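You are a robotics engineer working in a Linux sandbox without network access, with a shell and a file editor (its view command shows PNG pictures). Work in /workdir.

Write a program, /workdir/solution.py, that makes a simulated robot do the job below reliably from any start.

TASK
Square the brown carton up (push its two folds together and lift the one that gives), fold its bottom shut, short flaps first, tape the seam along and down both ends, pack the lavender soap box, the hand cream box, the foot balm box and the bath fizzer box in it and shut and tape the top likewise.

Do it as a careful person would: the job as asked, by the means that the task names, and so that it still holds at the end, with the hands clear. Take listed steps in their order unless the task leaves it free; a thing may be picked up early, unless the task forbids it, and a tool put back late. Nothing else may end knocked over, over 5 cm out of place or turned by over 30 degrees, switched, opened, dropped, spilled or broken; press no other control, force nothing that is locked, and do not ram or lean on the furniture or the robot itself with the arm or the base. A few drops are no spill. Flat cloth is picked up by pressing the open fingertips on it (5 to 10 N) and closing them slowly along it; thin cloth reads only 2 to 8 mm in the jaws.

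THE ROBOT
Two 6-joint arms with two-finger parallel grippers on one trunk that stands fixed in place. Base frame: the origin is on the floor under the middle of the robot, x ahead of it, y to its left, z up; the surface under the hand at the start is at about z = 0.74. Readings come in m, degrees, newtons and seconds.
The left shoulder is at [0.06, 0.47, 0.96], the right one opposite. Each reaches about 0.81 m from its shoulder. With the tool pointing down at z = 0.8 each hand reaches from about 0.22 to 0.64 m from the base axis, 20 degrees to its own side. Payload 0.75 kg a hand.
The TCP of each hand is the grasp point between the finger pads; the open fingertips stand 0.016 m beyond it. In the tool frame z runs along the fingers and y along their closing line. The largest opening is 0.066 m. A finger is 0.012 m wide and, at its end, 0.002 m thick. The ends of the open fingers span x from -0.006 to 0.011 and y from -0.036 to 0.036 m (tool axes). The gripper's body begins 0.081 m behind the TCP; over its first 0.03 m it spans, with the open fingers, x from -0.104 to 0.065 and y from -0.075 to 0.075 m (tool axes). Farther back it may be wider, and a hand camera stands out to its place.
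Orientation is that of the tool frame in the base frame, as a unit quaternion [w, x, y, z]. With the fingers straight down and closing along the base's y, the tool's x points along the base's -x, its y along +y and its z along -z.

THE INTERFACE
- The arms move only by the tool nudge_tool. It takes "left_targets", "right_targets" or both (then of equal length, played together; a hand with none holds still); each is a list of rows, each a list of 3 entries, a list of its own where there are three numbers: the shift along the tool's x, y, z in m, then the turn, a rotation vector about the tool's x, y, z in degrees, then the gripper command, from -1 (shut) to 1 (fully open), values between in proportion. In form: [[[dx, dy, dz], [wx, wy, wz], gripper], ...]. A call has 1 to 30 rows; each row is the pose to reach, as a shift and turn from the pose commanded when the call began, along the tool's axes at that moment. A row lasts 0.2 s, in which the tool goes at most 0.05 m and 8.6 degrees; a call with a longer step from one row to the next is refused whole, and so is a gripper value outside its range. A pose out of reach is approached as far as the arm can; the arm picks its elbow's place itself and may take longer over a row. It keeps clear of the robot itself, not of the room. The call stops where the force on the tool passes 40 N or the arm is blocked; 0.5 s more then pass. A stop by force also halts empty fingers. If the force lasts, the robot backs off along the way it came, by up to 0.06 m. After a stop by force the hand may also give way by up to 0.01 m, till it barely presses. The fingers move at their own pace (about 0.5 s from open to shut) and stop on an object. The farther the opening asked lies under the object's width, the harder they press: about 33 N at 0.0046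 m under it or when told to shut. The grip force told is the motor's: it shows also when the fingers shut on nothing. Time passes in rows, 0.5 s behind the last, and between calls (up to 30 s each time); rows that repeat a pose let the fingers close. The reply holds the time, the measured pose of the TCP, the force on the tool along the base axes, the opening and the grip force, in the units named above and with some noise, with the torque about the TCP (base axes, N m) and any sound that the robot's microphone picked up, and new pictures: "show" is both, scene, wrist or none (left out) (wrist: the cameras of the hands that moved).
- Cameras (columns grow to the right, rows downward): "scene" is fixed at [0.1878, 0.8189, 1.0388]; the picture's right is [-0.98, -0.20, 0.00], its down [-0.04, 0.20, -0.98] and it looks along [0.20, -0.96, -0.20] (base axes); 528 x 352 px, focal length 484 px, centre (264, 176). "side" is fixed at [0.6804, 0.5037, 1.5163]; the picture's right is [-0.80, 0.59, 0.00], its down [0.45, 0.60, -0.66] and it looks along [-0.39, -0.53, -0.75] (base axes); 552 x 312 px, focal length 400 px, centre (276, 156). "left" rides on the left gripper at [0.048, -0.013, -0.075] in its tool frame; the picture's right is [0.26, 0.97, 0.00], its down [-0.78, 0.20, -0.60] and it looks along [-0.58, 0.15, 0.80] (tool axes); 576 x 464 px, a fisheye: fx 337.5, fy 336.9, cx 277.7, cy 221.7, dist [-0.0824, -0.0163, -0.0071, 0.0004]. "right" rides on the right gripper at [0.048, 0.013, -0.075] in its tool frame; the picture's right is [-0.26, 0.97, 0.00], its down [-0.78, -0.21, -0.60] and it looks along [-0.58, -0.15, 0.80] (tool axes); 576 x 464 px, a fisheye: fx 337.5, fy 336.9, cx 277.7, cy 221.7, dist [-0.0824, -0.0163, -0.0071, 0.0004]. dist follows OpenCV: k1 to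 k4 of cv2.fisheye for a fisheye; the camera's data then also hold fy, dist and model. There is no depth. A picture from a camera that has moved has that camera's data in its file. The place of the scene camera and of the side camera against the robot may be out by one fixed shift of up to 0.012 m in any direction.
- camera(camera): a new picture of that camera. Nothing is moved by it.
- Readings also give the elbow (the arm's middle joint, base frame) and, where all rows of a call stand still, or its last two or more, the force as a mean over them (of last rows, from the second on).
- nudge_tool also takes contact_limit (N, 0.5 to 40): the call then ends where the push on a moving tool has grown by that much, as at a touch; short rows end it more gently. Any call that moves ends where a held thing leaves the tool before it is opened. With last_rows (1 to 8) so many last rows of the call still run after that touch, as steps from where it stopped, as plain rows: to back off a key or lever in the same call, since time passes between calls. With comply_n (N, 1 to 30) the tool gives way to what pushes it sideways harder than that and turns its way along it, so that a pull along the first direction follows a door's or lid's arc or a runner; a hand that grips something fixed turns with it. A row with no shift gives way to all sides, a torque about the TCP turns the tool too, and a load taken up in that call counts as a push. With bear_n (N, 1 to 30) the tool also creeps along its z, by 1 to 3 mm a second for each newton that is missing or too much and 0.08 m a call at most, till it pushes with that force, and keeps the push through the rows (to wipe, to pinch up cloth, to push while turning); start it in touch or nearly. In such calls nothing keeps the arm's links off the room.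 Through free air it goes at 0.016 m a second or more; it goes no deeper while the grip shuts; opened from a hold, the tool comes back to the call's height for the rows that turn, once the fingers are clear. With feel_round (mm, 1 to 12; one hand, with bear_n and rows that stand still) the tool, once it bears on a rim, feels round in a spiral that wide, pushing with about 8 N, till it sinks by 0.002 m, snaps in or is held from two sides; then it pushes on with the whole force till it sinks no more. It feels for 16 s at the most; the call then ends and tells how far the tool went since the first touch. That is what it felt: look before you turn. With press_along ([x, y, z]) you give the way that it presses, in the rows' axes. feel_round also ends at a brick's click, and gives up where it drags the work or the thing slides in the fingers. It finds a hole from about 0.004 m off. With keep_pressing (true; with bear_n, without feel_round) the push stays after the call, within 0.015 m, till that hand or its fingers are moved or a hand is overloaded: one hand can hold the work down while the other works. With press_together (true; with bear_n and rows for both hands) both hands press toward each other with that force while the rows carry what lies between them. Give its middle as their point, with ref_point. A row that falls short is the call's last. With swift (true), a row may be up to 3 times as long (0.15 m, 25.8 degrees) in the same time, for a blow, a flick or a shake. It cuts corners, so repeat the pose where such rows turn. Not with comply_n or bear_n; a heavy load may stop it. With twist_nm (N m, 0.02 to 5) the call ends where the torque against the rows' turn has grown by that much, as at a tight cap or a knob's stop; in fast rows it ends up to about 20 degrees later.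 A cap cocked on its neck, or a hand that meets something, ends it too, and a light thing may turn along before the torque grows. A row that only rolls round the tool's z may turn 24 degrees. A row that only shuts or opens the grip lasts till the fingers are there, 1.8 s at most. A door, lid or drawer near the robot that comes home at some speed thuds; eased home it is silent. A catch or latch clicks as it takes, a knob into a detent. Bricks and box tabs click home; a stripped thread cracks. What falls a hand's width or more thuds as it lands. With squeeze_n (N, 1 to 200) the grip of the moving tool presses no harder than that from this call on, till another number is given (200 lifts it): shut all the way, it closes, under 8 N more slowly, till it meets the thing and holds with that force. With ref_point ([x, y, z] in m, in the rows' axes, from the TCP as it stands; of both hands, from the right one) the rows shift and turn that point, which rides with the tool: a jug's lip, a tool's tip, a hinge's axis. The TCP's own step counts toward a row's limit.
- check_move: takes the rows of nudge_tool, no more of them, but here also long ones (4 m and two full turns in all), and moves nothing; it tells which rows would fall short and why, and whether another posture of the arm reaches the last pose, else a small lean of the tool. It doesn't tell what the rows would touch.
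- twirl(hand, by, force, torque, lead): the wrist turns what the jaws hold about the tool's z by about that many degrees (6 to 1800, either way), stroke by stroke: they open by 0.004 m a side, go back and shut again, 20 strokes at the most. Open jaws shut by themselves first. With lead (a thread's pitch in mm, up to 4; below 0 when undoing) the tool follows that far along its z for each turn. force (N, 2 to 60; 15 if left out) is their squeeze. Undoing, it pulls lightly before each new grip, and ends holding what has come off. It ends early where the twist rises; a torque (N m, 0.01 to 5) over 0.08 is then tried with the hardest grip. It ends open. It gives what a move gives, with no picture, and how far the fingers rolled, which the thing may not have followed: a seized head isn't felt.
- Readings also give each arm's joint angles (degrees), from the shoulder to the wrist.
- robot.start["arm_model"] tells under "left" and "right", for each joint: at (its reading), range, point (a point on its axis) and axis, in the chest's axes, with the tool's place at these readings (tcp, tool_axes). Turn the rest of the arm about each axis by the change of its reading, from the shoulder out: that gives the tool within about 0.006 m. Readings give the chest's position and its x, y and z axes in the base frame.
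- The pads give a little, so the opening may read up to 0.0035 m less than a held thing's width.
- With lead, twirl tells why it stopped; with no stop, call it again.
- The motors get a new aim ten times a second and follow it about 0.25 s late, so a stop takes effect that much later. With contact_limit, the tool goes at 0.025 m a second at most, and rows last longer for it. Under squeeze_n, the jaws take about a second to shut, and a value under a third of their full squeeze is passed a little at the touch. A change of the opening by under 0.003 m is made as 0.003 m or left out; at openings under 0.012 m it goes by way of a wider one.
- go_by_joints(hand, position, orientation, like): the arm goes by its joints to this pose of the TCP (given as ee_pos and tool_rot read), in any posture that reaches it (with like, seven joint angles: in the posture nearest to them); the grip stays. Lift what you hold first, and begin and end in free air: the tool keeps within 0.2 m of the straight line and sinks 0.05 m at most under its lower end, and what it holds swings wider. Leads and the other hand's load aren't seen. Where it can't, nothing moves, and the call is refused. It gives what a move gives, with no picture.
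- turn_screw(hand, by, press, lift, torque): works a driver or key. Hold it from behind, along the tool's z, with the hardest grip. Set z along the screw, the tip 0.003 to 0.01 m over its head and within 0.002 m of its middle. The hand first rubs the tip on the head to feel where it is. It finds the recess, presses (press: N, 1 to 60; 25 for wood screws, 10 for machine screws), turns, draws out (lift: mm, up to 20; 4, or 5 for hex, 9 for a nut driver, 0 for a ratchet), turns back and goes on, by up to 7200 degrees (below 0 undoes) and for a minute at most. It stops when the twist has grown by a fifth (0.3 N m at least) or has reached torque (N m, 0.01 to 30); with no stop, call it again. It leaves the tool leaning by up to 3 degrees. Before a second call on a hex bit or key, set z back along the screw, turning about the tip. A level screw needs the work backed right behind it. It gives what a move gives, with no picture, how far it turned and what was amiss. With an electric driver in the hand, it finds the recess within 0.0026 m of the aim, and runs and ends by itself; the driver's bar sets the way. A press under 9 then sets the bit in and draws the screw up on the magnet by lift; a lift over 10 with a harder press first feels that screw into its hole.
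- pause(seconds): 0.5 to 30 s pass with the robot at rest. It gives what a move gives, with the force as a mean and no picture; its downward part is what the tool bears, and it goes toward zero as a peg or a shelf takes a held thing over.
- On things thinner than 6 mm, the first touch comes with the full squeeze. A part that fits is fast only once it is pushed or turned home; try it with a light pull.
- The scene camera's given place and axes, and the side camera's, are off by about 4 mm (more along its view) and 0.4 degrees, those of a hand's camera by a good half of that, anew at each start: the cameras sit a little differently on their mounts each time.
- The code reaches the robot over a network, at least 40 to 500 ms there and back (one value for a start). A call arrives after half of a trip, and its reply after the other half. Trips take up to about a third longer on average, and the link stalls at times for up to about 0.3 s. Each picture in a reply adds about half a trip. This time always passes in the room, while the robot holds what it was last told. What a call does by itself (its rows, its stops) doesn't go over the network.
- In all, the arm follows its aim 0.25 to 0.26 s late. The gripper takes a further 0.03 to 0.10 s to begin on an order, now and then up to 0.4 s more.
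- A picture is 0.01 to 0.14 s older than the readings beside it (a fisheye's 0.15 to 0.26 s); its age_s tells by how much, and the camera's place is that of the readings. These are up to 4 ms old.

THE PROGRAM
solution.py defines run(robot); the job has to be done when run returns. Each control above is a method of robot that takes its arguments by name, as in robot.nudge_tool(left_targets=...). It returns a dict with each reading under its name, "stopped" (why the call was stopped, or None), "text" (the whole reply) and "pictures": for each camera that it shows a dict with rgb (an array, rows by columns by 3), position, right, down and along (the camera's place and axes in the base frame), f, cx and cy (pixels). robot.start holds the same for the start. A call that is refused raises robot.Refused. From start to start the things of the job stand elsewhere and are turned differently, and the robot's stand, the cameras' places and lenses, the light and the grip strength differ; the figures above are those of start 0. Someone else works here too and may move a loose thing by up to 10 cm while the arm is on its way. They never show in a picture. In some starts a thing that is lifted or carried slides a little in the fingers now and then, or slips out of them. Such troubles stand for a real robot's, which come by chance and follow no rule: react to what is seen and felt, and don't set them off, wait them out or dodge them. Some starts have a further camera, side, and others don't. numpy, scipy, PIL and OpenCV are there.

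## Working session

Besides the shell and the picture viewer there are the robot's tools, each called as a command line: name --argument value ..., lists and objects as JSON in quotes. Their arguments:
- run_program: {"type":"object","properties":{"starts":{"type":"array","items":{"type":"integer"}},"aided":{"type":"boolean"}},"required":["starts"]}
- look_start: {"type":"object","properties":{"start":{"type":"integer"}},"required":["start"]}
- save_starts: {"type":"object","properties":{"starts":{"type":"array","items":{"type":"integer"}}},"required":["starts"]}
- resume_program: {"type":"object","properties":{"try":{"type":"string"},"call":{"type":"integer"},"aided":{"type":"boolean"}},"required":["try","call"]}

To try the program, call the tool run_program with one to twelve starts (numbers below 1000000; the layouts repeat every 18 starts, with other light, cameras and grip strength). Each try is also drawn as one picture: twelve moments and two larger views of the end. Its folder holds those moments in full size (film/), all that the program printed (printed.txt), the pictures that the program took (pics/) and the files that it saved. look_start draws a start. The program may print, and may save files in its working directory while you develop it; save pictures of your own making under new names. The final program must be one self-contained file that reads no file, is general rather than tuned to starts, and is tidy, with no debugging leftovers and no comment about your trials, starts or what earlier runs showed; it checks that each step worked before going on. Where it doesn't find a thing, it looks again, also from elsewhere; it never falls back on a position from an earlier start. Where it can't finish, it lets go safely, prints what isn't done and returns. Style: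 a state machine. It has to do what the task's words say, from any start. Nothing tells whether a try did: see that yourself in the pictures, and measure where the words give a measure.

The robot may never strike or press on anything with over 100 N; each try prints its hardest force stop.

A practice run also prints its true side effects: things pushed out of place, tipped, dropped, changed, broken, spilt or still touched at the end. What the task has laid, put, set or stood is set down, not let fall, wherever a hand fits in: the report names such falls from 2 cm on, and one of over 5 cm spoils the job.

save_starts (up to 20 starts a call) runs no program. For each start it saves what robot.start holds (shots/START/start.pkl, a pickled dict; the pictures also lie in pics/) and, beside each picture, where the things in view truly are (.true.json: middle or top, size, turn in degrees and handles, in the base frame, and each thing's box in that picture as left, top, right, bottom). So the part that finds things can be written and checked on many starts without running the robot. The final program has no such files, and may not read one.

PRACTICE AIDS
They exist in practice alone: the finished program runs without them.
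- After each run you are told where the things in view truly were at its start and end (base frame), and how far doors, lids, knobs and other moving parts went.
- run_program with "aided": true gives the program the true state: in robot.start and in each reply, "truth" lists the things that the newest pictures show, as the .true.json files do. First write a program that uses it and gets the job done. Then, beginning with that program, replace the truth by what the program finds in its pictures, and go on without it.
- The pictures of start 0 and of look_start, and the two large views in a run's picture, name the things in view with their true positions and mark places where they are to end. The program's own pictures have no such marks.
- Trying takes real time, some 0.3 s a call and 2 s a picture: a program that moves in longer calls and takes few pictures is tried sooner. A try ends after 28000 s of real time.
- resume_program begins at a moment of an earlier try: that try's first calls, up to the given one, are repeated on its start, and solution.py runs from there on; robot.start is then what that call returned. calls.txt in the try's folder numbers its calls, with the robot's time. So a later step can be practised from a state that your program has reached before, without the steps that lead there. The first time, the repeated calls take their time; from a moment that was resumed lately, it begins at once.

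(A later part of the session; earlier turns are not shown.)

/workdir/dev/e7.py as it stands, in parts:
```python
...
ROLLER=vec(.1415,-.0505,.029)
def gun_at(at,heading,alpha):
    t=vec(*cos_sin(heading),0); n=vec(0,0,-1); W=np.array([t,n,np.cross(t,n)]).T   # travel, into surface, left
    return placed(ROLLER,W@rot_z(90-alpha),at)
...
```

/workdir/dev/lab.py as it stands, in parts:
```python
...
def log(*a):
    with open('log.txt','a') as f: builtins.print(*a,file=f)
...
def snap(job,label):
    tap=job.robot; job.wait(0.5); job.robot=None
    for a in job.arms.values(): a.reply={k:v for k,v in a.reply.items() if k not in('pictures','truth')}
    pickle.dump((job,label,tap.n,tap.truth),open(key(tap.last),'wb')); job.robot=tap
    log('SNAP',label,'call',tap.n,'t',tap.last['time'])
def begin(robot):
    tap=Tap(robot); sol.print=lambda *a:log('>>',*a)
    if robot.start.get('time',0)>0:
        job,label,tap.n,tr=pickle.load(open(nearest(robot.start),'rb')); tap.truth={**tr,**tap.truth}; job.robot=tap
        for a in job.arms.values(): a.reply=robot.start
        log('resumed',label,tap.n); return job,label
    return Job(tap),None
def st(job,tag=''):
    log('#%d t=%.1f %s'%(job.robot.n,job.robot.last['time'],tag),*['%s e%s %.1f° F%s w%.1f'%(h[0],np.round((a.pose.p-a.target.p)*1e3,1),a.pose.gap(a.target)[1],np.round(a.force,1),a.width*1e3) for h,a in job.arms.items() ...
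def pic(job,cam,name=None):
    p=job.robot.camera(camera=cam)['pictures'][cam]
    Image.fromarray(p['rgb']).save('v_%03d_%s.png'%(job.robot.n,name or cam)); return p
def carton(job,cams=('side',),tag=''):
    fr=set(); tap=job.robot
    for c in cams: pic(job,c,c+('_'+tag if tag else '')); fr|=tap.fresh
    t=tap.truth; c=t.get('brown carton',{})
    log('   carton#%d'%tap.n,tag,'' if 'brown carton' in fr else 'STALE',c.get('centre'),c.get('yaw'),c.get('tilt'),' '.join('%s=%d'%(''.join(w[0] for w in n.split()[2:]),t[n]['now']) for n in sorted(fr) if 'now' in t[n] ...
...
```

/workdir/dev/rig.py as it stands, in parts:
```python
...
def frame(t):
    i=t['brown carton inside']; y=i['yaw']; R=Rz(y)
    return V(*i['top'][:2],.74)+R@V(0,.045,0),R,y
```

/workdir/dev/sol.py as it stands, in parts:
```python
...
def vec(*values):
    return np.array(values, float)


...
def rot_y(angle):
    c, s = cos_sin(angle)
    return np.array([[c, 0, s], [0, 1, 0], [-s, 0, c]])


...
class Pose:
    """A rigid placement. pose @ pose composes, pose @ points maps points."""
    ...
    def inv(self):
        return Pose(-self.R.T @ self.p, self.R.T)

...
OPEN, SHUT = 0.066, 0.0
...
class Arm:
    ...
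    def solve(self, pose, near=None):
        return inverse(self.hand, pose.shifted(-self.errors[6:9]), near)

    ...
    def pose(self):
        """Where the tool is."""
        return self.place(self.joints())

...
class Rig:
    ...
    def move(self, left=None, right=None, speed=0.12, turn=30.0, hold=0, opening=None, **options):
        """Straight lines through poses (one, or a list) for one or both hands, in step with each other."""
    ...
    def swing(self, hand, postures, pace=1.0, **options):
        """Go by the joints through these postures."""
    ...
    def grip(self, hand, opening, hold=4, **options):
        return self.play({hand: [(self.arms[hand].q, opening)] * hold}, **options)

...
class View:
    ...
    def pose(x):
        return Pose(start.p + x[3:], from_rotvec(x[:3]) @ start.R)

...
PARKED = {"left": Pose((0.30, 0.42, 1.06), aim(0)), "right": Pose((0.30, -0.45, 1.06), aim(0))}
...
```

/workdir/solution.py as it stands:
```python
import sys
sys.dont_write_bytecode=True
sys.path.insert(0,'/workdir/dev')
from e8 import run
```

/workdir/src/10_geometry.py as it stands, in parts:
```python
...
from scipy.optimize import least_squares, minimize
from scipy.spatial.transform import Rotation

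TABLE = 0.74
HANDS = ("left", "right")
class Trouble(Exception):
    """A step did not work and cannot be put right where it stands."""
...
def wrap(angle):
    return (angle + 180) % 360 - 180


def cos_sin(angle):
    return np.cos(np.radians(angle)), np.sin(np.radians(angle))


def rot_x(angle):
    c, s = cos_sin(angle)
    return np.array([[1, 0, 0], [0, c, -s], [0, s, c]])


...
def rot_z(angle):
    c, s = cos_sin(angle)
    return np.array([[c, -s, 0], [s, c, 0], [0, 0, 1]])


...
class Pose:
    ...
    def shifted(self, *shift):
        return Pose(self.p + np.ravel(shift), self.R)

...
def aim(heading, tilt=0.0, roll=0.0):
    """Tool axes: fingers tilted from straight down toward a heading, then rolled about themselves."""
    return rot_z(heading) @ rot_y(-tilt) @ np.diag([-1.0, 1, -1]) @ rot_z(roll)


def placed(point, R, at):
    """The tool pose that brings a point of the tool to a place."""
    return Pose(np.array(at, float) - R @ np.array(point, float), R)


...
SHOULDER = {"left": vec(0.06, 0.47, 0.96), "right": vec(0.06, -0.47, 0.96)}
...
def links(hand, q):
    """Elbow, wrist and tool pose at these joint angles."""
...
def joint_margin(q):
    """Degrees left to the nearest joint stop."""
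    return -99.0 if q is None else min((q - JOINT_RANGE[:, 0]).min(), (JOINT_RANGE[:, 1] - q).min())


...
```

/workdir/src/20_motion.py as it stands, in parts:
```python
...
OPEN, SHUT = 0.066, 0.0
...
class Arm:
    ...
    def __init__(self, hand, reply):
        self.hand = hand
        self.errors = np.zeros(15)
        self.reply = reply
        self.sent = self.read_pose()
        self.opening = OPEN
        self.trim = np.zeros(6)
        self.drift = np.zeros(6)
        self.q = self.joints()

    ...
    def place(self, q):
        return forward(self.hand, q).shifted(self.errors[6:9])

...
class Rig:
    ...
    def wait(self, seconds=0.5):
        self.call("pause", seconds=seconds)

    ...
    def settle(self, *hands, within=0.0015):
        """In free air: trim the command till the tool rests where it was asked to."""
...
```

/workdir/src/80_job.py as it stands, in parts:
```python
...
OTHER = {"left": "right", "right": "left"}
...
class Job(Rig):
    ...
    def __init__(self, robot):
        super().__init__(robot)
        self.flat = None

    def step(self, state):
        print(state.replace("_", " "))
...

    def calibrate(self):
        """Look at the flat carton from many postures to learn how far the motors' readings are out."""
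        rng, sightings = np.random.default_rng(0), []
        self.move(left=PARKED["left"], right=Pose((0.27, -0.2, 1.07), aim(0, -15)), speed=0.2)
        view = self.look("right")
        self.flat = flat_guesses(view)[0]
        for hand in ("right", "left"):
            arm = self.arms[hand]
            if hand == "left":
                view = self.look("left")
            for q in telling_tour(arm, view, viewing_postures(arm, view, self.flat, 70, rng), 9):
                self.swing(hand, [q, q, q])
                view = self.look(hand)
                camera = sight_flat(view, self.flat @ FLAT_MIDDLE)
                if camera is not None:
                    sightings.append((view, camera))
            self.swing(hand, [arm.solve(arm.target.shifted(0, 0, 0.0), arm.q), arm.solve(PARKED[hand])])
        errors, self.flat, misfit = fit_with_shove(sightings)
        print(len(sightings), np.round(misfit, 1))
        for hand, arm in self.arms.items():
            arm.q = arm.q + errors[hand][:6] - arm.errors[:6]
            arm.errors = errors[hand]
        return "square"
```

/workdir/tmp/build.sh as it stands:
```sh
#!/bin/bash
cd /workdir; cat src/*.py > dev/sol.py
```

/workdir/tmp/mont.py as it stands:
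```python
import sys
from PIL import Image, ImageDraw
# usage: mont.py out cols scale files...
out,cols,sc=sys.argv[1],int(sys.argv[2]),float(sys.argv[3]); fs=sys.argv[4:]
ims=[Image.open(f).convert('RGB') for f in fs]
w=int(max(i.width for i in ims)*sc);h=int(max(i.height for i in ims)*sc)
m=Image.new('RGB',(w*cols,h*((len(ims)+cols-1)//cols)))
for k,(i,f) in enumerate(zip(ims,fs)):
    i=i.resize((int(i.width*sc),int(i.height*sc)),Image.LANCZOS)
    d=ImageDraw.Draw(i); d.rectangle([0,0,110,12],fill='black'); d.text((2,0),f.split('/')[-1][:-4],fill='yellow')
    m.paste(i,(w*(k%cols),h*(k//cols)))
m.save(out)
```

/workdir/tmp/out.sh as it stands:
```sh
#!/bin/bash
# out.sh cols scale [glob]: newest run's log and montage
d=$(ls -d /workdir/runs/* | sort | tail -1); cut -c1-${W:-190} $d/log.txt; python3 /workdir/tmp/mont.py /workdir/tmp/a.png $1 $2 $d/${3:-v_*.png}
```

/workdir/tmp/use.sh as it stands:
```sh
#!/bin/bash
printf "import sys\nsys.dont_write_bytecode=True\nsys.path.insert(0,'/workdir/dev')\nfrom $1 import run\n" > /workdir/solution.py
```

View /workdir/tmp/a.png

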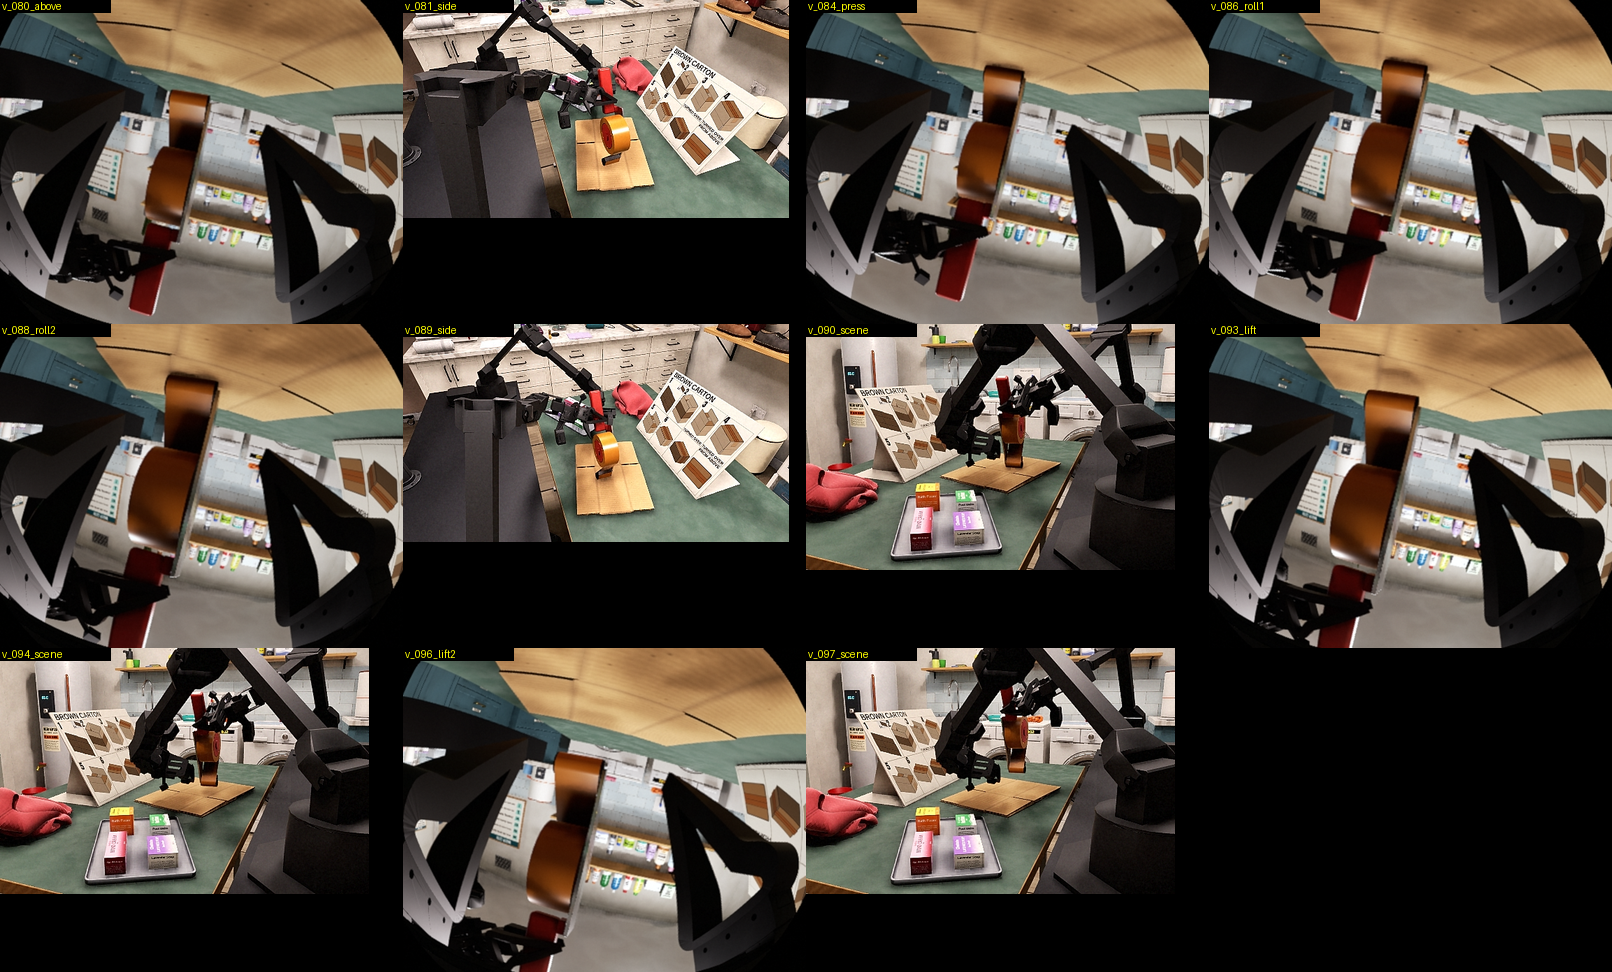

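```bash
cd /workdir && cat > dev/e9.py <<'EOF'
from lab import *
from e7 import gun_at, gtruth, ROLLER
def run(robot):
    s,label=begin(robot); F=s.flat
    piv=Pose((-.057,-.018,.012)); hold=piv@Pose(R=rot_y(-28))@piv.inv()@s.hold
    def S(tag):
        st(s,tag); log('     roller',F.inv()@((s.right.pose@hold.inv())@ROLLER))
    s.move(left=PARKED['left'],speed=.2)
    def stroke(tag,a,b,alpha,deep):
        a,b=F@vec(*a,0),F@vec(*b,0); h=np.degrees(np.arctan2(*(b-a)[1::-1]))
        P=lambda p,z:gun_at(p+(0,0,z),h,alpha)@hold
        s.swing('right',[s.right.solve(P(a,.08),s.right.q)]); log(s.right.q)
        s.move(right=P(a,.03),speed=.06)
        s.move(right=P(a,.022-deep),speed=.02,hold=5); S(tag+' press')
        s.move(right=P(b,.022-deep),speed=.03,hold=1); S(tag+' end'); pic(s,'scene',tag)
        s.move(right=P(b,.08),speed=.04); carton(s,('scene',),tag+'up')
    stroke('wall',(-.03,.02),(-.03,-.06),-45,.022)
    stroke('flap',(.2,-.10),(.1,-.10),-45,.022)
    stroke('steep',(-.03,.02),(-.03,-.06),15,.012)
EOF
tmp/use.sh e9; python3 dev/fake.py e9 178.7 2>&1 | tail -3; grep '^\[' /tmp/fake/log.txt
```

```text
  File "/workdir/dev/sol.py", line 308, in move
    raise Trouble(f"the {hand} hand cannot reach {np.round(goal[hand].p, 3)}")
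sol.Trouble: the right hand cannot reach [ 0.361 -0.005  0.985]
[  58.546   18.182  108.009 -166.094   17.228  -60.423]
[  73.945   35.858   77.479  -64.112   99.255 -109.686]
```

```bash
cd /workdir && python3 - <<'EOF'
s=open('dev/e9.py').read()
s=s[:s.index("    stroke('wall'")]+"""    stroke('wall',(.02,.03),(-.04,-.03),-45,.022)
    stroke('flap',(.2,-.10),(.1,-.10),-45,.022)
    stroke('steep',(.02,.0),(-.06,0),20,.012)
"""
open('dev/e9.py','w').write(s)
EOF
python3 dev/fake.py e9 178.7 2>&1 | tail -3; grep '^\[' /tmp/fake/log.txt
```

```text
  File "/workdir/dev/sol.py", line 308, in move
    raise Trouble(f"the {hand} hand cannot reach {np.round(goal[hand].p, 3)}")
sol.Trouble: the right hand cannot reach [ 0.361 -0.005  0.985]
[  68.542   37.826   73.892  -80.874   55.254 -125.065]
[  73.945   35.858   77.479  -64.112   99.255 -109.686]
```

```bash
cd /workdir && sed -i "s/stroke('flap',(.2,-.10),(.1,-.10),-45/stroke('flap',(.22,-.06),(.16,-.11),-45/" dev/e9.py; python3 dev/fake.py e9 178.7 2>&1 | tail -3; grep '^\[' /tmp/fake/log.txt
```

```text
JOINT JUMP left [-41.   5. 126. -70.  14.  79.] [-41.   0. 127. -48.  16.  54.]
dry run ok, 46 s
[  68.542   37.826   73.892  -80.874   55.254 -125.065]
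[  80.377    8.898  122.39   -83.615   67.276 -100.895]
[ 58.318  12.41  109.05  -78.356  54.863 -46.179]
```

resume_program --try "013_start1" --call 77 --aided true

```text
start 1: the program ran to its end; ended at 231 s after 22 calls; force stops 1, the hardest at 40 N; side effects: care gun is still touched; picture: runs/016_start1/film.png
truly, at the start (base frame, m): brown carton middle [0.446, -0.038, 0.742], turned -105.0 degrees; lavender soap box middle [0.355, 0.338, 0.759], turned -62.0 degrees; brown carton inside top [0.403, -0.027, 0.813], turned -105.0 degrees; hand cream box middle [0.432, 0.373, 0.761], turned -62.0 degrees; foot balm box middle [0.416, 0.214, 0.758], turned -62.0 degrees; bath fizzer box middle [0.494, 0.247, 0.769], turned -62.0 degrees; brown carton left bottom flap middle [0.374, 0.012, 0.748], turned to 0.0 degrees (shut 90.0, open 0.0); brown carton front bottom flap middle [0.362, -0.016, 0.742], turned to 0.0 degrees (shut 90.0, open 0.0); brown carton left wall middle [0.454, -0.009, 0.748], turned to 2.0 degrees (shut 90.0, open 0.0); brown carton back bottom flap middle [0.327, -0.152, 0.751], turned to 0.0 degrees (shut 90.0, open 0.0); brown carton back wall middle [0.41, -0.174, 0.751], turned to 178.0 degrees (shut 90.0, open 0.0); brown carton right bottom flap middle [0.323, -0.182, 0.744], turned to -0.0 degrees (shut 90.0, open 0.0); brown carton left top flap middle [0.533, -0.03, 0.748], turned to 0.0 degrees (shut 90.0, open 0.0); brown carton front top flap middle [0.529, -0.06, 0.742], turned to 0.0 degrees (shut 90.0, open 0.0); brown carton right wall middle [0.402, -0.203, 0.744], turned to 2.0 degrees (shut 90.0, open 0.0); brown carton back top flap middle [0.494, -0.196, 0.751], turned to 0.0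 degrees (shut 90.0, open 0.0)
truly, at the end (base frame, m): brown carton middle [0.446, -0.038, 0.742], turned -105.0 degrees; lavender soap box middle [0.355, 0.338, 0.759], turned -62.0 degrees; brown carton inside top [0.403, -0.027, 0.813], turned -105.0 degrees; hand cream box middle [0.432, 0.373, 0.761], turned -62.0 degrees; foot balm box middle [0.416, 0.214, 0.758], turned -62.0 degrees; bath fizzer box middle [0.494, 0.247, 0.769], turned -62.0 degrees; tape gun middle [0.438, -0.071, 0.936], turned 75.0 degrees; brown carton left wall middle [0.454, -0.009, 0.748], turned to 2.0 degrees (shut 90.0, open 0.0); brown carton back wall middle [0.41, -0.174, 0.751], turned to 178.0 degrees (shut 90.0, open 0.0); brown carton left top flap middle [0.533, -0.03, 0.748], turned to 0.0 degrees (shut 90.0, open 0.0); brown carton front top flap middle [0.529, -0.06, 0.742], turned to 0.0 degrees (shut 90.0, open 0.0); brown carton left bottom flap middle [0.374, 0.012, 0.748], turned to 0.0 degrees (shut 90.0, open 0.0); brown carton front bottom flap middle [0.362, -0.016, 0.742], turned to 0.0 degrees (shut 90.0, open 0.0); brown carton back top flap middle [0.494, -0.196, 0.751], turned to 0.0 degrees (shut 90.0, open 0.0); brown carton back bottom flap middle [0.327, -0.152, 0.75], turned to 0.4 degrees (shut 90.0, open 0.0); brown carton right wall middle [0.402, -0.203, 0.744], turned to 2.0 degrees (shut 90.0, open 0.0)
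truly, parts that move: brown carton left bottom flap turns from 90 (shut) to 0 (open) degrees: 0 at the start, 0 to 0 on the way, 0 at the end; brown carton front bottom flap turns from 90 (shut) to 0 (open) degrees: 0 at the start, 0 to 0 on the way, 0 at the end; brown carton left wall turns from 90 (shut) to 0 (open) degrees: 2 at the start, 2 to 2 on the way, 2 at the end; brown carton back bottom flap turns from 90 (shut) to 0 (open) degrees: 0 at the start, 0 to 0.5 on the way, 0.4 at the end; brown carton back wall turns from 90 (shut) to 0 (open) degrees: 178 at the start, 178 to 178 on the way, 178 at the end; brown carton right bottom flap turns from 90 (shut) to 0 (open) degrees: -0 at the start, -0 to -0 on the way, -0 at the end; brown carton left top flap turns from 90 (shut) to 0 (open) degrees: 0 at the start, 0 to 0 on the way, 0 at the end; brown carton front top flap turns from 90 (shut) to 0 (open) degrees: 0 at the start, 0 to 0 on the way, 0 at the end
```

```bash
cd /workdir && tmp/out.sh 3 1.0
```

```text
resumed held 77
[  68.542   37.826   73.892  -80.874   55.254 -125.065]
#81 t=190.4 wall press l e[-1.1 -0.6 -1.2] 0.6° F[ 0.7 -0.3 -1.6] w66.0 r e[-0.4  7.2 18. ] 2.9° F[-0.2 -0.4  5.4] w21.8
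     roller [0.01  0.037 0.021]
#82 t=194.4 wall end l e[-1.  -0.5 -0.7] 0.6° F[ 1.  -0.8 -1.1] w66.0 r e[ 3.9  1.6 13.7] 2.8° F[-1.5 -9.   2.2] w21.8
     roller [-0.044 -0.018  0.017]
   carton#85 wallup  [0.446, -0.038, 0.742] -105.0 0 bbf=0 bw=178 fbf=0 ftf=0 lbf=0 ltf=0 lw=2 rbf=0
   ! 86 stopped in row 4 (right hand): the force on the tool passed its limit at 40 N (the readings are from after the stop); the commanded pose is now the measured one
[  76.225   51.145   63.573  -74.324   64.421 -127.765]
#88 t=207.9 flap press l e[-0.8 -0.6 -0.3] 0.7° F[ 0.1 -0.4  0.9] w66.0 r e[ 2.8 11.6 16.7] 3.1° F[-0.4  1.2  5.2] w21.8
     roller [ 0.203 -0.051  0.018]
#89 t=211.7 flap end l e[-0.8 -0.6 -0.4] 0.7° F[-0.5  0.1 -1.4] w66.0 r e[ 4.3  7.9 15.8] 2.8° F[-0.2 -4.7  2.6] w21.8
     roller [ 0.146 -0.1    0.016]
   carton#92 flapup  [0.446, -0.038, 0.742] -105.0 0 bbf=0 btf=0 bw=178 fbf=0 lbf=0 ltf=0 lw=2 rbf=0 rw=2
[ 58.318  12.41  109.05  -78.356  54.863 -46.179]
#95 t=223.4 steep press l e[-0.8 -0.7 -0.4] 0.6° F[0.5 0.4 0.7] w66.0 r e[ 4.2  3.4 11.1] 1.9° F[ 0.   0.2 -1.7] w21.8
     roller [0.01  0.004 0.024]
#96 t=227.2 steep end l e[-0.8 -0.7 -0.5] 0.6° F[ 0.4 -0.2 -0.2] w66.0 r e[4.  3.2 9.5] 1.7° F[-3.4 -5.7 -3.1] w21.8
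     roller [-0.068  0.006  0.022]
   carton#99 steepup  [0.446, -0.038, 0.742] -105.0 0 bbf=0 btf=0 bw=178 fbf=0 ftf=0 lbf=0 ltf=0 lw=2 rw=2
```

View /workdir/tmp/a.png

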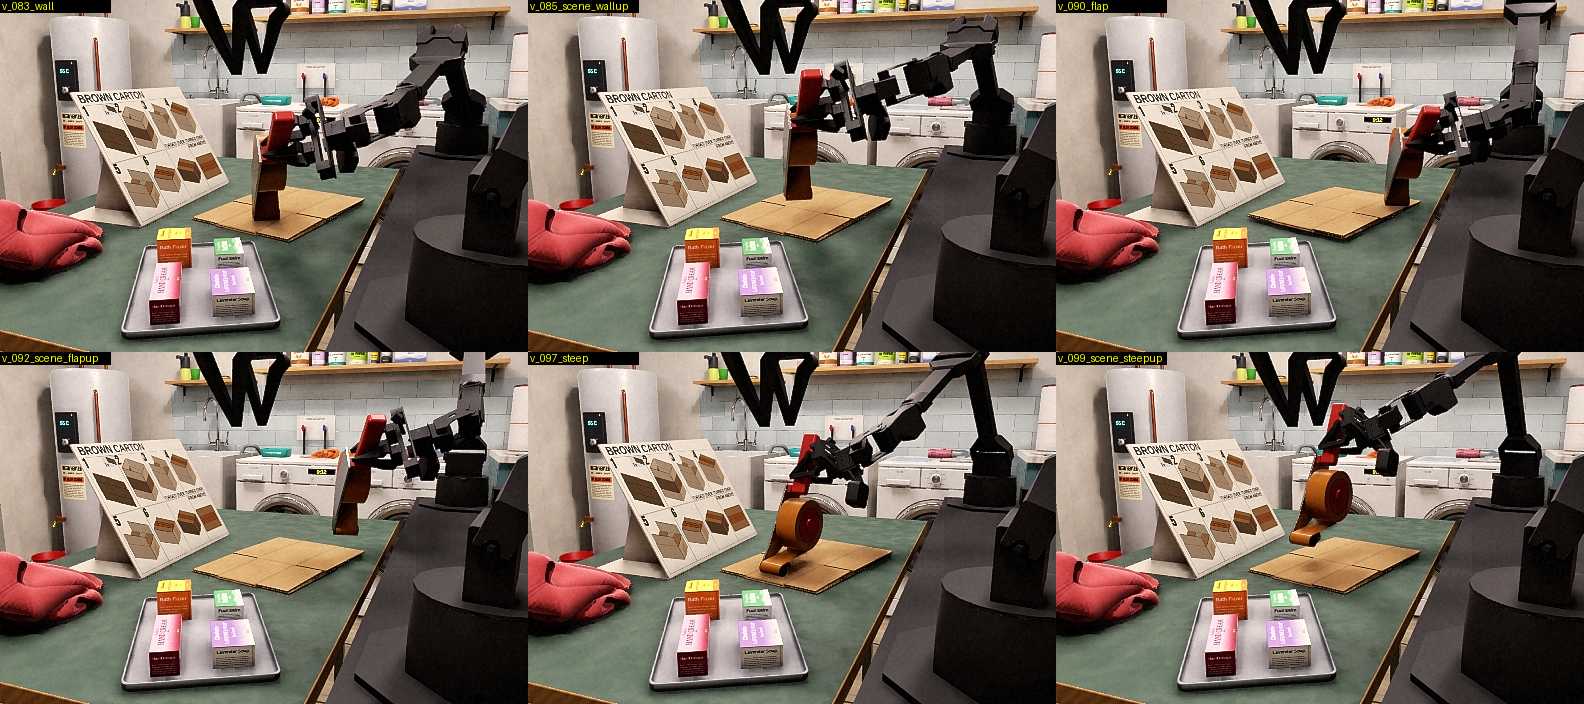

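```bash
cd /workdir
cat > src/25_space.py <<'EOF'


# --------------------------------------------------------------- free space

def block_points(low, high, spacing=0.025):
    """Points on the faces of a block."""
    axes = [np.linspace(a, b, 2 + int((b - a) / spacing)) for a, b in zip(low, high)]
    points = np.stack(np.meshgrid(*axes), -1).reshape(-1, 3)
    return points[np.any((points == low) | (points == high), axis=1)]


class Block:
    """An obstacle: a block between two corners in a frame."""

    def __init__(self, frame, low, high):
        self.to_local, self.low, self.high = frame.inv(), np.array(low, float), np.array(high, float)

    def distance(self, points):
        local = self.to_local @ points
        beyond = np.maximum(self.low - local, local - self.high)
        return (np.linalg.norm(np.maximum(beyond, 0), axis=-1) + np.minimum(beyond.max(-1), 0)).min()


TABLE_TOP = Block(Pose(), (-1, -2, 0), (2, 2, TABLE))
STAND = Block(Pose(), (-0.4, -0.62, 0), (0.165, 0.62, 0.83))
HAND_BODY = np.vstack([block_points(*corners) for corners in (
    ((-0.017, -0.075, -0.1), (0.026, 0.075, -0.072)), ((0.03, -0.022, -0.085), (0.065, 0.022, -0.065)),
    ((-0.104, -0.03, -0.125), (-0.05, 0.03, -0.083)), ((-0.035, -0.035, -0.2), (0.035, 0.035, -0.1)))])


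def hand_points(opening):
    """Points on a hand with its fingers this far apart, in the tool frame."""
    finger = [(x, side * (opening / 2 + y), z)
              for t in np.linspace(0, 1, 4) for x in (-0.002 - 0.023 * t, 0.010 + 0.022 * t)
              for y in (0, 0.002 + 0.022 * t) for z in [0.016 - 0.066 * t] for side in (-1, 1)]
    return np.vstack([finger, HAND_BODY])


def limb_points(arm, q):
    """Points on the middle line of the upper arm and the forearm."""
    elbow, wrist, _ = links(arm.hand, q)
    t = np.linspace(0, 1, 8)[:, None]
    return np.vstack([SHOULDER[arm.hand] + t[3:] * (elbow - SHOULDER[arm.hand]), elbow + t * (wrist - elbow)])


class Space:
    """What one arm, with what it carries, has to keep clear of."""

    def __init__(self, arm, blocks, other=None, load=None):
        self.arm, self.blocks = arm, blocks
        self.points = hand_points(arm.opening)
        if load is not None:
            self.points = np.vstack([self.points, load])
        self.other = other and (cKDTree(other.target @ np.vstack([hand_points(other.opening), other.load])),
                                cKDTree(limb_points(other, other.q)))

    def room(self, q):
        """The least distance to anything at these joint angles."""
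        if joint_margin(q) < 6:
            return -1.0
        hand, limbs = self.arm.place(q) @ self.points, limb_points(self.arm, q)
        gaps = [min(block.distance(hand), block.distance(limbs) - 0.035) for block in self.blocks]
        gaps.append(np.hypot(*(hand[hand[:, 2] < 1.05] - SHOULDER[self.arm.hand])[:, :2].T).min(initial=1) - 0.09)
        gaps.append(np.linalg.norm(hand[::4, None] - limbs[None, :4], axis=-1).min() - 0.05)
        if self.other:
            for tree, thick in zip(self.other, (0.015, 0.05)):
                gaps += [tree.query(hand)[0].min() - thick, tree.query(limbs)[0].min() - thick - 0.035]
        return min(gaps)

    def passable(self, a, b, margins):
        """Whether the way by the joints from a to b keeps margins that may be less near its two ends."""
        count = 2 + int(np.abs(b - a).max() / 3)
        for t in sorted(np.linspace(0, 1, count), key=lambda t: abs(t - 0.5)):
            steps = np.array([t, 1 - t]) * (count - 1)
            if self.room(a + t * (b - a)) < min(0.025, *(np.array(margins) + 0.002 * steps)):
                return False
        return True

    def route(self, goal):
        """Postures that lead to the goal, or None."""
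        arm, start = self.arm, self.arm.q
        first, last = self.room(start) - 0.003, self.room(goal) - 0.003

        def raised(q, height):
            return arm.solve(arm.place(q).shifted(0, 0, height), q)

        rng = np.random.default_rng(0)
        ways = [[]] + [[raised(start, a), raised(goal, b)] for a in (0, 0.05, 0.12, 0.2) for b in (0, 0.05, 0.12, 0.2)]
        ways += [[raised(start, rng.choice([0, 0.06])), (start + goal) / 2 + rng.normal(0, 22, 6) - (0, 20, 0, 0, 0, 0),
                  raised(goal, rng.choice([0, 0.06]))] for _ in range(150)]
        for way in ways:
            if any(q is None for q in way):
                continue
            stops = [start] + [q for q in way if min(np.abs(q - start).max(), np.abs(q - goal).max()) > 0.5] + [goal]
            margins = [first] + [0.025] * (len(stops) - 2) + [last]
            if all(self.room(q) > 0.025 for q in stops[1:-1]) and all(
                    self.passable(*stops[i:i + 2], margins[i:i + 2]) for i in range(len(stops) - 1)):
                return stops[1:]
        return None


def postures_along(arm, poses, near):
    """The joint angles through a row of poses, or None where they leave the range or come near a straight wrist."""
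    track = []
    for pose in poses:
        near = arm.solve(pose, near)
        if joint_margin(near) < 6 or abs(near[4]) < 12 or near[2] < 22 or (track and np.abs(near - track[-1]).max() > 60):
            return None
        track.append(near)
    return track


def best_posture(arm, poses):
    """The posture at the first of these poses from which all of them can be run through; None if there is none."""
    q = arm.solve(poses[0])
    if q is None:
        return None
    flipped = np.r_[q[:3], wrap(q[3] + 180), -q[4], wrap(q[5] + 180)]
    tracks = [track for track in (postures_along(arm, poses, near) for near in (q, flipped)) if track]
    return min(tracks, key=lambda track: np.abs(np.array(track)[:, 3]).max())[0] if tracks else None
EOF
python3 - <<'EOF'
s=open('/workdir/src/10_geometry.py').read()
s=s.replace("from scipy.spatial.transform","from scipy.spatial import cKDTree\nfrom scipy.spatial.transform")
open('/workdir/src/10_geometry.py','w').write(s)
s=open('/workdir/src/20_motion.py').read()
s=s.replace("        self.opening = OPEN\n","        self.opening = OPEN\n        self.load = np.zeros((0, 3))\n")
open('/workdir/src/20_motion.py','w').write(s)
s=open('/workdir/src/80_job.py').read()
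s=s.replace('''    def calibrate(self):''','''    def blocks(self, *without):
        return [TABLE_TOP, STAND] + [block for name, blocks in self.things.items() if name not in without for block in blocks]

    def space(self, hand, *without):
        return Space(self.arms[hand], self.blocks(*without), self.arms[OTHER[hand]], self.arms[hand].load)

    def go(self, hand, poses, *without):
        """Bring a hand round all obstacles to the first of these poses, in a posture that reaches the others too."""
        poses = poses if isinstance(poses, list) else [poses]
        goal = best_posture(self.arms[hand], poses)
        route = goal is not None and self.space(hand, *without).route(goal)
        if not route:
            raise Trouble(f"the {hand} hand finds no way to {np.round(poses[0].p, 3)}")
        if self.swing(hand, route + [goal]):
            raise Trouble(f"the {hand} hand met something on its way")

    def calibrate(self):''').replace("        self.flat = None\n","        self.flat = None\n        self.things = {}\n")
open('/workdir/src/80_job.py','w').write(s)
EOF
cat >> dev/lab.py <<'EOF'
def truth_things(job,off=(-.003,-.008,0)):
    t=job.robot.truth; job.things={}
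    for a in job.arms.values():
        if not hasattr(a,'load'): a.load=np.zeros((0,3))
    for n,x in t.items():
        if 'size' in x and 'centre' in x and 'brown' not in n:
            fr=Pose(np.array(x['centre'])+off,rot_z(x['yaw'])); h=np.array(x['size'])/2
            if 'leaflet' in n:
                job.things[n]=[Block(fr@Pose((0,-h[1],-h[2]),rot_x(-32)),(-h[0],0,0),(h[0],.2,.32))]
            else: job.things[n]=[Block(fr,-h,h)]
def truth_box(job,off=(-.003,-.008,0),cams=('scene','side')):
    """pose of the squared carton from the truth"""
    seen={}
    for c in cams:
        pic(job,c); seen.update({n:job.robot.truth[n] for n in job.robot.fresh})
    P={n[13:] or 'front wall':np.array(x['centre'])+off for n,x in seen.items() if n.startswith('brown') and 'centre' in x}
    M={'front wall':(0,.0717,0),'back wall':(0,-.0717,0),'left wall':(-.1017,0,0),'right wall':(.1017,0,0)}
    A=[M[n] for n in M if n in P]; B=[P[n] for n in M if n in P]
    for w in ('front','back','left','right'):
        for e,sg in (('top',1),('bottom',-1)):
            n='brown carton %s %s flap'%(w,e)
            if n in seen and 'pivot' in seen[n]:
                m=np.array(M[w+' wall']); A.append(m*(.07/.0717 if w in('front','back') else .1/.1017)+(0,0,sg*(.0505 if w in('front','back') else .047))); B.append(np.array(seen[n]['pivot'])+off)
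    A,B=np.array(A),np.array(B); R=Rotation.align_vectors(B-B.mean(0),A-A.mean(0))[0].as_matrix(); box=Pose(B.mean(0)-R@A.mean(0),R)
    log('   box#%d'%job.robot.n,box.p,'yaw %.1f'%box.yaw,'up',box.R[2],'rms %.1f'%(1e3*np.std(box@A-B)),' '.join('%s=%d'%(''.join(w[0] for w in n.split()[2:]),x['now']) for n,x in sorted(seen.items()) if 'now' in x))
    return box
EOF
cat > dev/e10.py <<'EOF'
from lab import *
END=vec(.004,0,.016)
def grasp_pose(box,side,roll,raise_,offset,gap):
    """hand at the end wall; side -1 = left wall. roll about box x (0: bracket toward box -y)"""
    R0=np.array([[0,1,0],[0,0,-side],[-side,0,0]],float).T   # tool x, y, z in box frame
    R=rot_x(roll)@R0@rot_y(raise_)
    return box@placed(END,R,vec(side*(.1035+.006*abs(cos_sin(raise_)[1])+gap),*offset))
def run(robot):
    s,label=begin(robot); truth_things(s)
    if label=='square':
        F=s.flat; y=F.yaw; s.things['carton']=[Block(F,(-.1,-.121,0),(.24,.121,.013))]
        tip=vec(.010,0,.016); RL=aim(y,35); RR=aim(y+180,25)
        L=lambda x,z:placed(tip,RL,F@vec(x,0,z)); Rr=lambda x,z:placed(tip,RR,F@vec(x,0,z))
        arc=lambda th,r=.132,dx=-.01:Rr(.1+r*cos_sin(th)[0]+dx,r*cos_sin(th)[1])
        s.go('left',L(-.118,.03)); s.go('right',Rr(.26,.03)); s.settle('left','right')
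        s.move(left=L(-.118,-.004),right=Rr(.26,.001),speed=.025)
        s.move(right=[Rr(.225,.002),Rr(.21,.02),Rr(.195,.05)],speed=.03); st(s,'pushed'); carton(s,('scene',))
        s.move(right=[arc(45),arc(60),arc(75)],speed=.04); st(s,'75'); carton(s,('scene',))
        s.move(left=[L(-.13,.01),L(-.16,.08)],speed=.06); s.move(left=L(-.27,.25))
        # draw it away from the tray is not needed here
        s.move(right=[arc(t,.134) for t in (90,105,120,135)]+[arc(137,.132,-.018)],speed=.05); st(s,'135')
        s.wait(6); carton(s,('scene',))
        s.move(right=[arc(t,.136) for t in (120,105,92)]+[arc(90,.19)],speed=.05)
        s.box=truth_box(s); s.wait(5); s.box=truth_box(s); snap(s,'turn')
    box=s.box; s.things['carton']=[Block(box,(-.104,-.074,-.121),(.104,.074,.121))]
    off=(-.012,0)
    def hands(b,gap): return [grasp_pose(b,sd,-20,35,off,gap) for sd in (-1,1)]
    def turned(a,lift):
        R=box.R@rot_x(a); c=np.array([(0,y,z) for y in (-.0735,.0735) for z in (-.121,.121)])@R.T
        return Pose((box.p[0]-.06*a/90,box.p[1]-.06*a/90,TABLE-c[:,2].min()+lift),R)
    log('ends up',(box.R@rot_x(90))[2])
    way=[turned(a,.025) for a in range(0,91,10)]+[turned(90,-.004)]
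    for i,h in enumerate(HANDS): s.go(h,[hands(box,.03)[i]]+[hands(b,-.01)[i] for b in way])
    s.settle('left','right'); s.move(*hands(box,-.011),speed=.03,hold=1); st(s,'squeezed'); pic(s,'scene')
    s.move(*[[hands(b,-.011)[i] for b in way[:6]] for i in (0,1)],speed=.06,turn=20); st(s,'half'); truth_box(s,cams=('scene',))
    s.move(*[[hands(b,-.011)[i] for b in way[6:]] for i in (0,1)],speed=.06,turn=20); st(s,'down'); truth_box(s,cams=('scene',))
    s.move(*hands(way[-1],.04),speed=.04); s.box=truth_box(s); snap(s,'flaps')
EOF
tmp/build.sh; tmp/use.sh e10; python3 dev/fake.py e10 135.8 2>&1 | tail -5
```

```text
    for i,h in enumerate(HANDS): s.go(h,[hands(box,.03)[i]]+[hands(b,-.01)[i] for b in way])
                                 ~~~~^^^^^^^^^^^^^^^^^^^^^^^^^^^^^^^^^^^^^^^^^^^^^^^^^^^^^^^
  File "/workdir/dev/sol.py", line 788, in go
    raise Trouble(f"the {hand} hand finds no way to {np.round(poses[0].p, 3)}")
sol.Trouble: the left hand finds no way to [0.46  0.003 0.833]
```

```bash
cd /workdir && python3 - <<'EOF'
s=open('dev/e10.py').read()
s=s.replace("grasp_pose(b,sd,-20,","grasp_pose(b,sd,20,").replace("R=box.R@rot_x(a)","R=box.R@rot_x(-a)").replace("rot_x(90))[2]","rot_x(-90))[2]")
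s=s.replace("snap(s,'turn')\n","snap(s,'turn'); return\n")
open('dev/e10.py','w').write(s)
EOF
python3 dev/fake.py e10 135.8 2>&1 | tail -5
```

```text
dry run ok, 46 s
```

resume_program --try "007_start1" --call 51 --aided true

```text
start 1: the program ran to its end; ended at 193 s after 23 calls; force stops 0; side effects: none; picture: runs/017_start1/film.png
truly, at the start (base frame, m): brown carton middle [0.446, -0.038, 0.742], turned -105.0 degrees; lavender soap box middle [0.355, 0.338, 0.759], turned -62.0 degrees; brown carton inside top [0.403, -0.027, 0.813], turned -105.0 degrees; hand cream box middle [0.432, 0.373, 0.761], turned -62.0 degrees; foot balm box middle [0.416, 0.214, 0.758], turned -62.0 degrees; bath fizzer box middle [0.494, 0.247, 0.769], turned -62.0 degrees; brown carton left bottom flap middle [0.374, 0.012, 0.748], turned to 0.0 degrees (shut 90.0, open 0.0); brown carton front bottom flap middle [0.362, -0.016, 0.742], turned to 0.0 degrees (shut 90.0, open 0.0); brown carton left wall middle [0.454, -0.009, 0.748], turned to 2.0 degrees (shut 90.0, open 0.0); brown carton back bottom flap middle [0.327, -0.152, 0.751], turned to 0.0 degrees (shut 90.0, open 0.0); brown carton back wall middle [0.41, -0.174, 0.751], turned to 178.0 degrees (shut 90.0, open 0.0); brown carton right bottom flap middle [0.323, -0.182, 0.744], turned to -0.0 degrees (shut 90.0, open 0.0); brown carton left top flap middle [0.533, -0.03, 0.748], turned to 0.0 degrees (shut 90.0, open 0.0); brown carton front top flap middle [0.529, -0.06, 0.742], turned to 0.0 degrees (shut 90.0, open 0.0); brown carton right wall middle [0.402, -0.203, 0.744], turned to 2.0 degrees (shut 90.0, open 0.0); brown carton back top flap middle [0.494, -0.196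, 0.751], turned to 0.0 degrees (shut 90.0, open 0.0)
truly, at the end (base frame, m): brown carton middle [0.454, -0.018, 0.742], turned -106.0 degrees; lavender soap box middle [0.355, 0.338, 0.759], turned -62.0 degrees; brown carton inside top [0.411, -0.006, 0.813], turned -106.0 degrees; hand cream box middle [0.432, 0.373, 0.761], turned -62.0 degrees; foot balm box middle [0.416, 0.214, 0.758], turned -62.0 degrees; bath fizzer box middle [0.494, 0.247, 0.769], turned -62.0 degrees; brown carton back wall middle [0.416, -0.153, 0.751], turned to 178.0 degrees (shut 90.0, open 0.0); brown carton right wall middle [0.408, -0.182, 0.744], turned to 2.0 degrees (shut 90.0, open 0.0); brown carton back top flap middle [0.5, -0.176, 0.751], turned to 0.0 degrees (shut 90.0, open 0.0); brown carton back bottom flap middle [0.333, -0.13, 0.751], turned to 0.0 degrees (shut 90.0, open 0.0); brown carton right top flap middle [0.488, -0.204, 0.744], turned to -0.0 degrees (shut 90.0, open 0.0); brown carton right bottom flap middle [0.329, -0.16, 0.744], turned to -0.0 degrees (shut 90.0, open 0.0); brown carton left wall middle [0.462, 0.011, 0.748], turned to 2.0 degrees (shut 90.0, open 0.0); brown carton front top flap middle [0.537, -0.041, 0.742], turned to 0.0 degrees (shut 90.0, open 0.0); brown carton front bottom flap middle [0.371, 0.005, 0.742], turned to 0.0 degrees (shut 90.0, open 0.0); brown carton left top flap middle [0.542, -0.011, 0.748], turned to 0.0 degrees (shut 90.0, open 0.0)
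truly, parts that move: brown carton left bottom flap turns from 90 (shut) to 0 (open) degrees: 0 at the start, 0 to 0 on the way, 0 at the end; brown carton front bottom flap turns from 90 (shut) to 0 (open) degrees: 0 at the start, 0 to 0 on the way, 0 at the end; brown carton left wall turns from 90 (shut) to 0 (open) degrees: 2 at the start, 2 to 2 on the way, 2 at the end; brown carton back bottom flap turns from 90 (shut) to 0 (open) degrees: 0 at the start, 0 to 0 on the way, 0 at the end; brown carton back wall turns from 90 (shut) to 0 (open) degrees: 178 at the start, 178 to 178 on the way, 178 at the end; brown carton right bottom flap turns from 90 (shut) to 0 (open) degrees: -0 at the start, -0 to -0 on the way, -0 at the end; brown carton left top flap turns from 90 (shut) to 0 (open) degrees: 0 at the start, 0 to 0 on the way, 0 at the end; brown carton front top flap turns from 90 (shut) to 0 (open) degrees: 0 at the start, 0 to 0 on the way, 0 at the end
```

```bash
cd /workdir && tmp/out.sh 4 0.6; python3 dev/fake.py e10 $(grep SNAP $(ls -d runs/* | tail -1)/log.txt | tail -1 | awk '{print $NF}') 2>&1 | tail -4
```

```text
resumed square 51
#59 t=157.0 pushed l e[ 4.7  2.7 11.9] 1.0° F[-3.   2.2  3.2] w66.0 r e[ 1.6 -3.9 -0.4] 0.9° F[-0.7  1.1 -3.7] w66.0
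   carton#60   [0.454, -0.018, 0.742] -106.0 0 bbf=0 btf=0 bw=178 fbf=0 ftf=0 lbf=0 ltf=0 lw=2 rbf=0 rw=2
#61 t=161.6 75 l e[ 4.9  2.5 11.9] 1.0° F[-2.1  2.1  4.5] w66.0 r e[ 3.7 -7.7  4.2] 1.2° F[-4.5 -1.8  0.9] w66.0
   carton#62   [0.454, -0.018, 0.742] -106.0 0 bbf=0 btf=0 bw=178 fbf=0 ftf=0 lbf=0 ltf=0 lw=2 rbf=0 rw=2
#65 t=171.7 135 l e[-1.8  1.8  3.9] 0.7° F[ 2.4 -0.7 -3. ] w66.0 r e[ 8.4 -7.7  7. ] 1.9° F[-4.7 -4.4  0. ] w66.0
   carton#67   [0.454, -0.018, 0.742] -106.0 0 bbf=0 btf=0 bw=178 fbf=0 ftf=0 lbf=0 ltf=0 lw=2 rbf=0 rw=2
   box#70 [ 0.432 -0.094  0.746] yaw -105.6 up [-0.443 -0.897 -0.   ] rms 33.8 bbf=0 btf=0 bw=178 fbf=0 ftf=0 lbf=0 ltf=0 lw=2 rbf=0 rtf=0 rw=2
   box#73 [ 0.432 -0.095  0.751] yaw -109.7 up [-0.516 -0.846 -0.135] rms 34.1 bbf=0 btf=0 bw=178 fbf=0 ftf=0 ltf=0 lw=2 rbf=0 rtf=0 rw=2
SNAP turn call 74 t 192.8
                                 ~~~~^^^^^^^^^^^^^^^^^^^^^^^^^^^^^^^^^^^^^^^^^^^^^^^^^^^^^^^
  File "/workdir/dev/sol.py", line 788, in go
    raise Trouble(f"the {hand} hand finds no way to {np.round(poses[0].p, 3)}")
sol.Trouble: the left hand finds no way to [0.47  0.012 0.848]
```

```bash
cd /workdir && python3 - <<'EOF'
s=open('dev/e10.py').read()
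a=s.index("        tip=vec(.010"); b=s.index("        s.box=truth_box(s); s.wait(5)")
s=s[:a]+'''        RL=aim(y,35,-90); RR=aim(y+180,33,90); GAP=.028
        low=lambda R,w:vec(.004,-np.sign(R[2,1])*(w/2+.002),.016)
        L=lambda x,z:placed(low(RL,0),RL,F@vec(x,0,z)); Rr=lambda x,z:placed(low(RR,GAP),RR,F@vec(x,0,z))
        def arc(th,press=.010,ahead=0):
            c,sn=cos_sin(th); bc,bs=cos_sin(th/2)
            return placed(END,RR,F@vec(.1+(.14-0.002)*c-press*bc-ahead,0,.0035+(.14-.002)*sn-press*bs))
        def S(tag,look=True):
            st(s,tag); log('    tips',F.inv()@(s.left.pose@low(RL,0))*1e3,F.inv()@(s.right.pose@END)*1e3)
            if look: carton(s,('scene',),tag)
        s.grip('left',SHUT,1); s.grip('right',GAP,1)
        s.go('left',L(-.112,.03)); s.go('right',Rr(.255,.03)); s.settle('left','right')
        s.move(left=L(-.112,-.006),right=Rr(.255,.0005),speed=.025); S('down',False)
        s.move(right=Rr(.22,.001),speed=.03); S('push')
        s.move(right=Rr(.20,.012),speed=.03); S('push2')
        s.move(right=arc(25,.03),speed=.03); S('25')
        s.move(right=[arc(45,.022),arc(65,.018)],speed=.04); S('65')
        s.move(right=[arc(85,.016,.005)],speed=.04); S('85')
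        s.move(left=[L(-.125,.01),L(-.16,.08),L(-.27,.25)],speed=.08); S('alone')
        s.move(right=[arc(t,.014,.008) for t in (100,118,135)],speed=.05)
        s.wait(6); S('135')
        s.move(right=[arc(t,.004,.008) for t in (120,105,92)]+[arc(90,-.05)],speed=.05)
'''+s[b:]
open('dev/e10.py','w').write(s)
EOF
python3 dev/fake.py e10 135.8 2>&1 | tail -5
```

```text
dry run ok, 47 s
```

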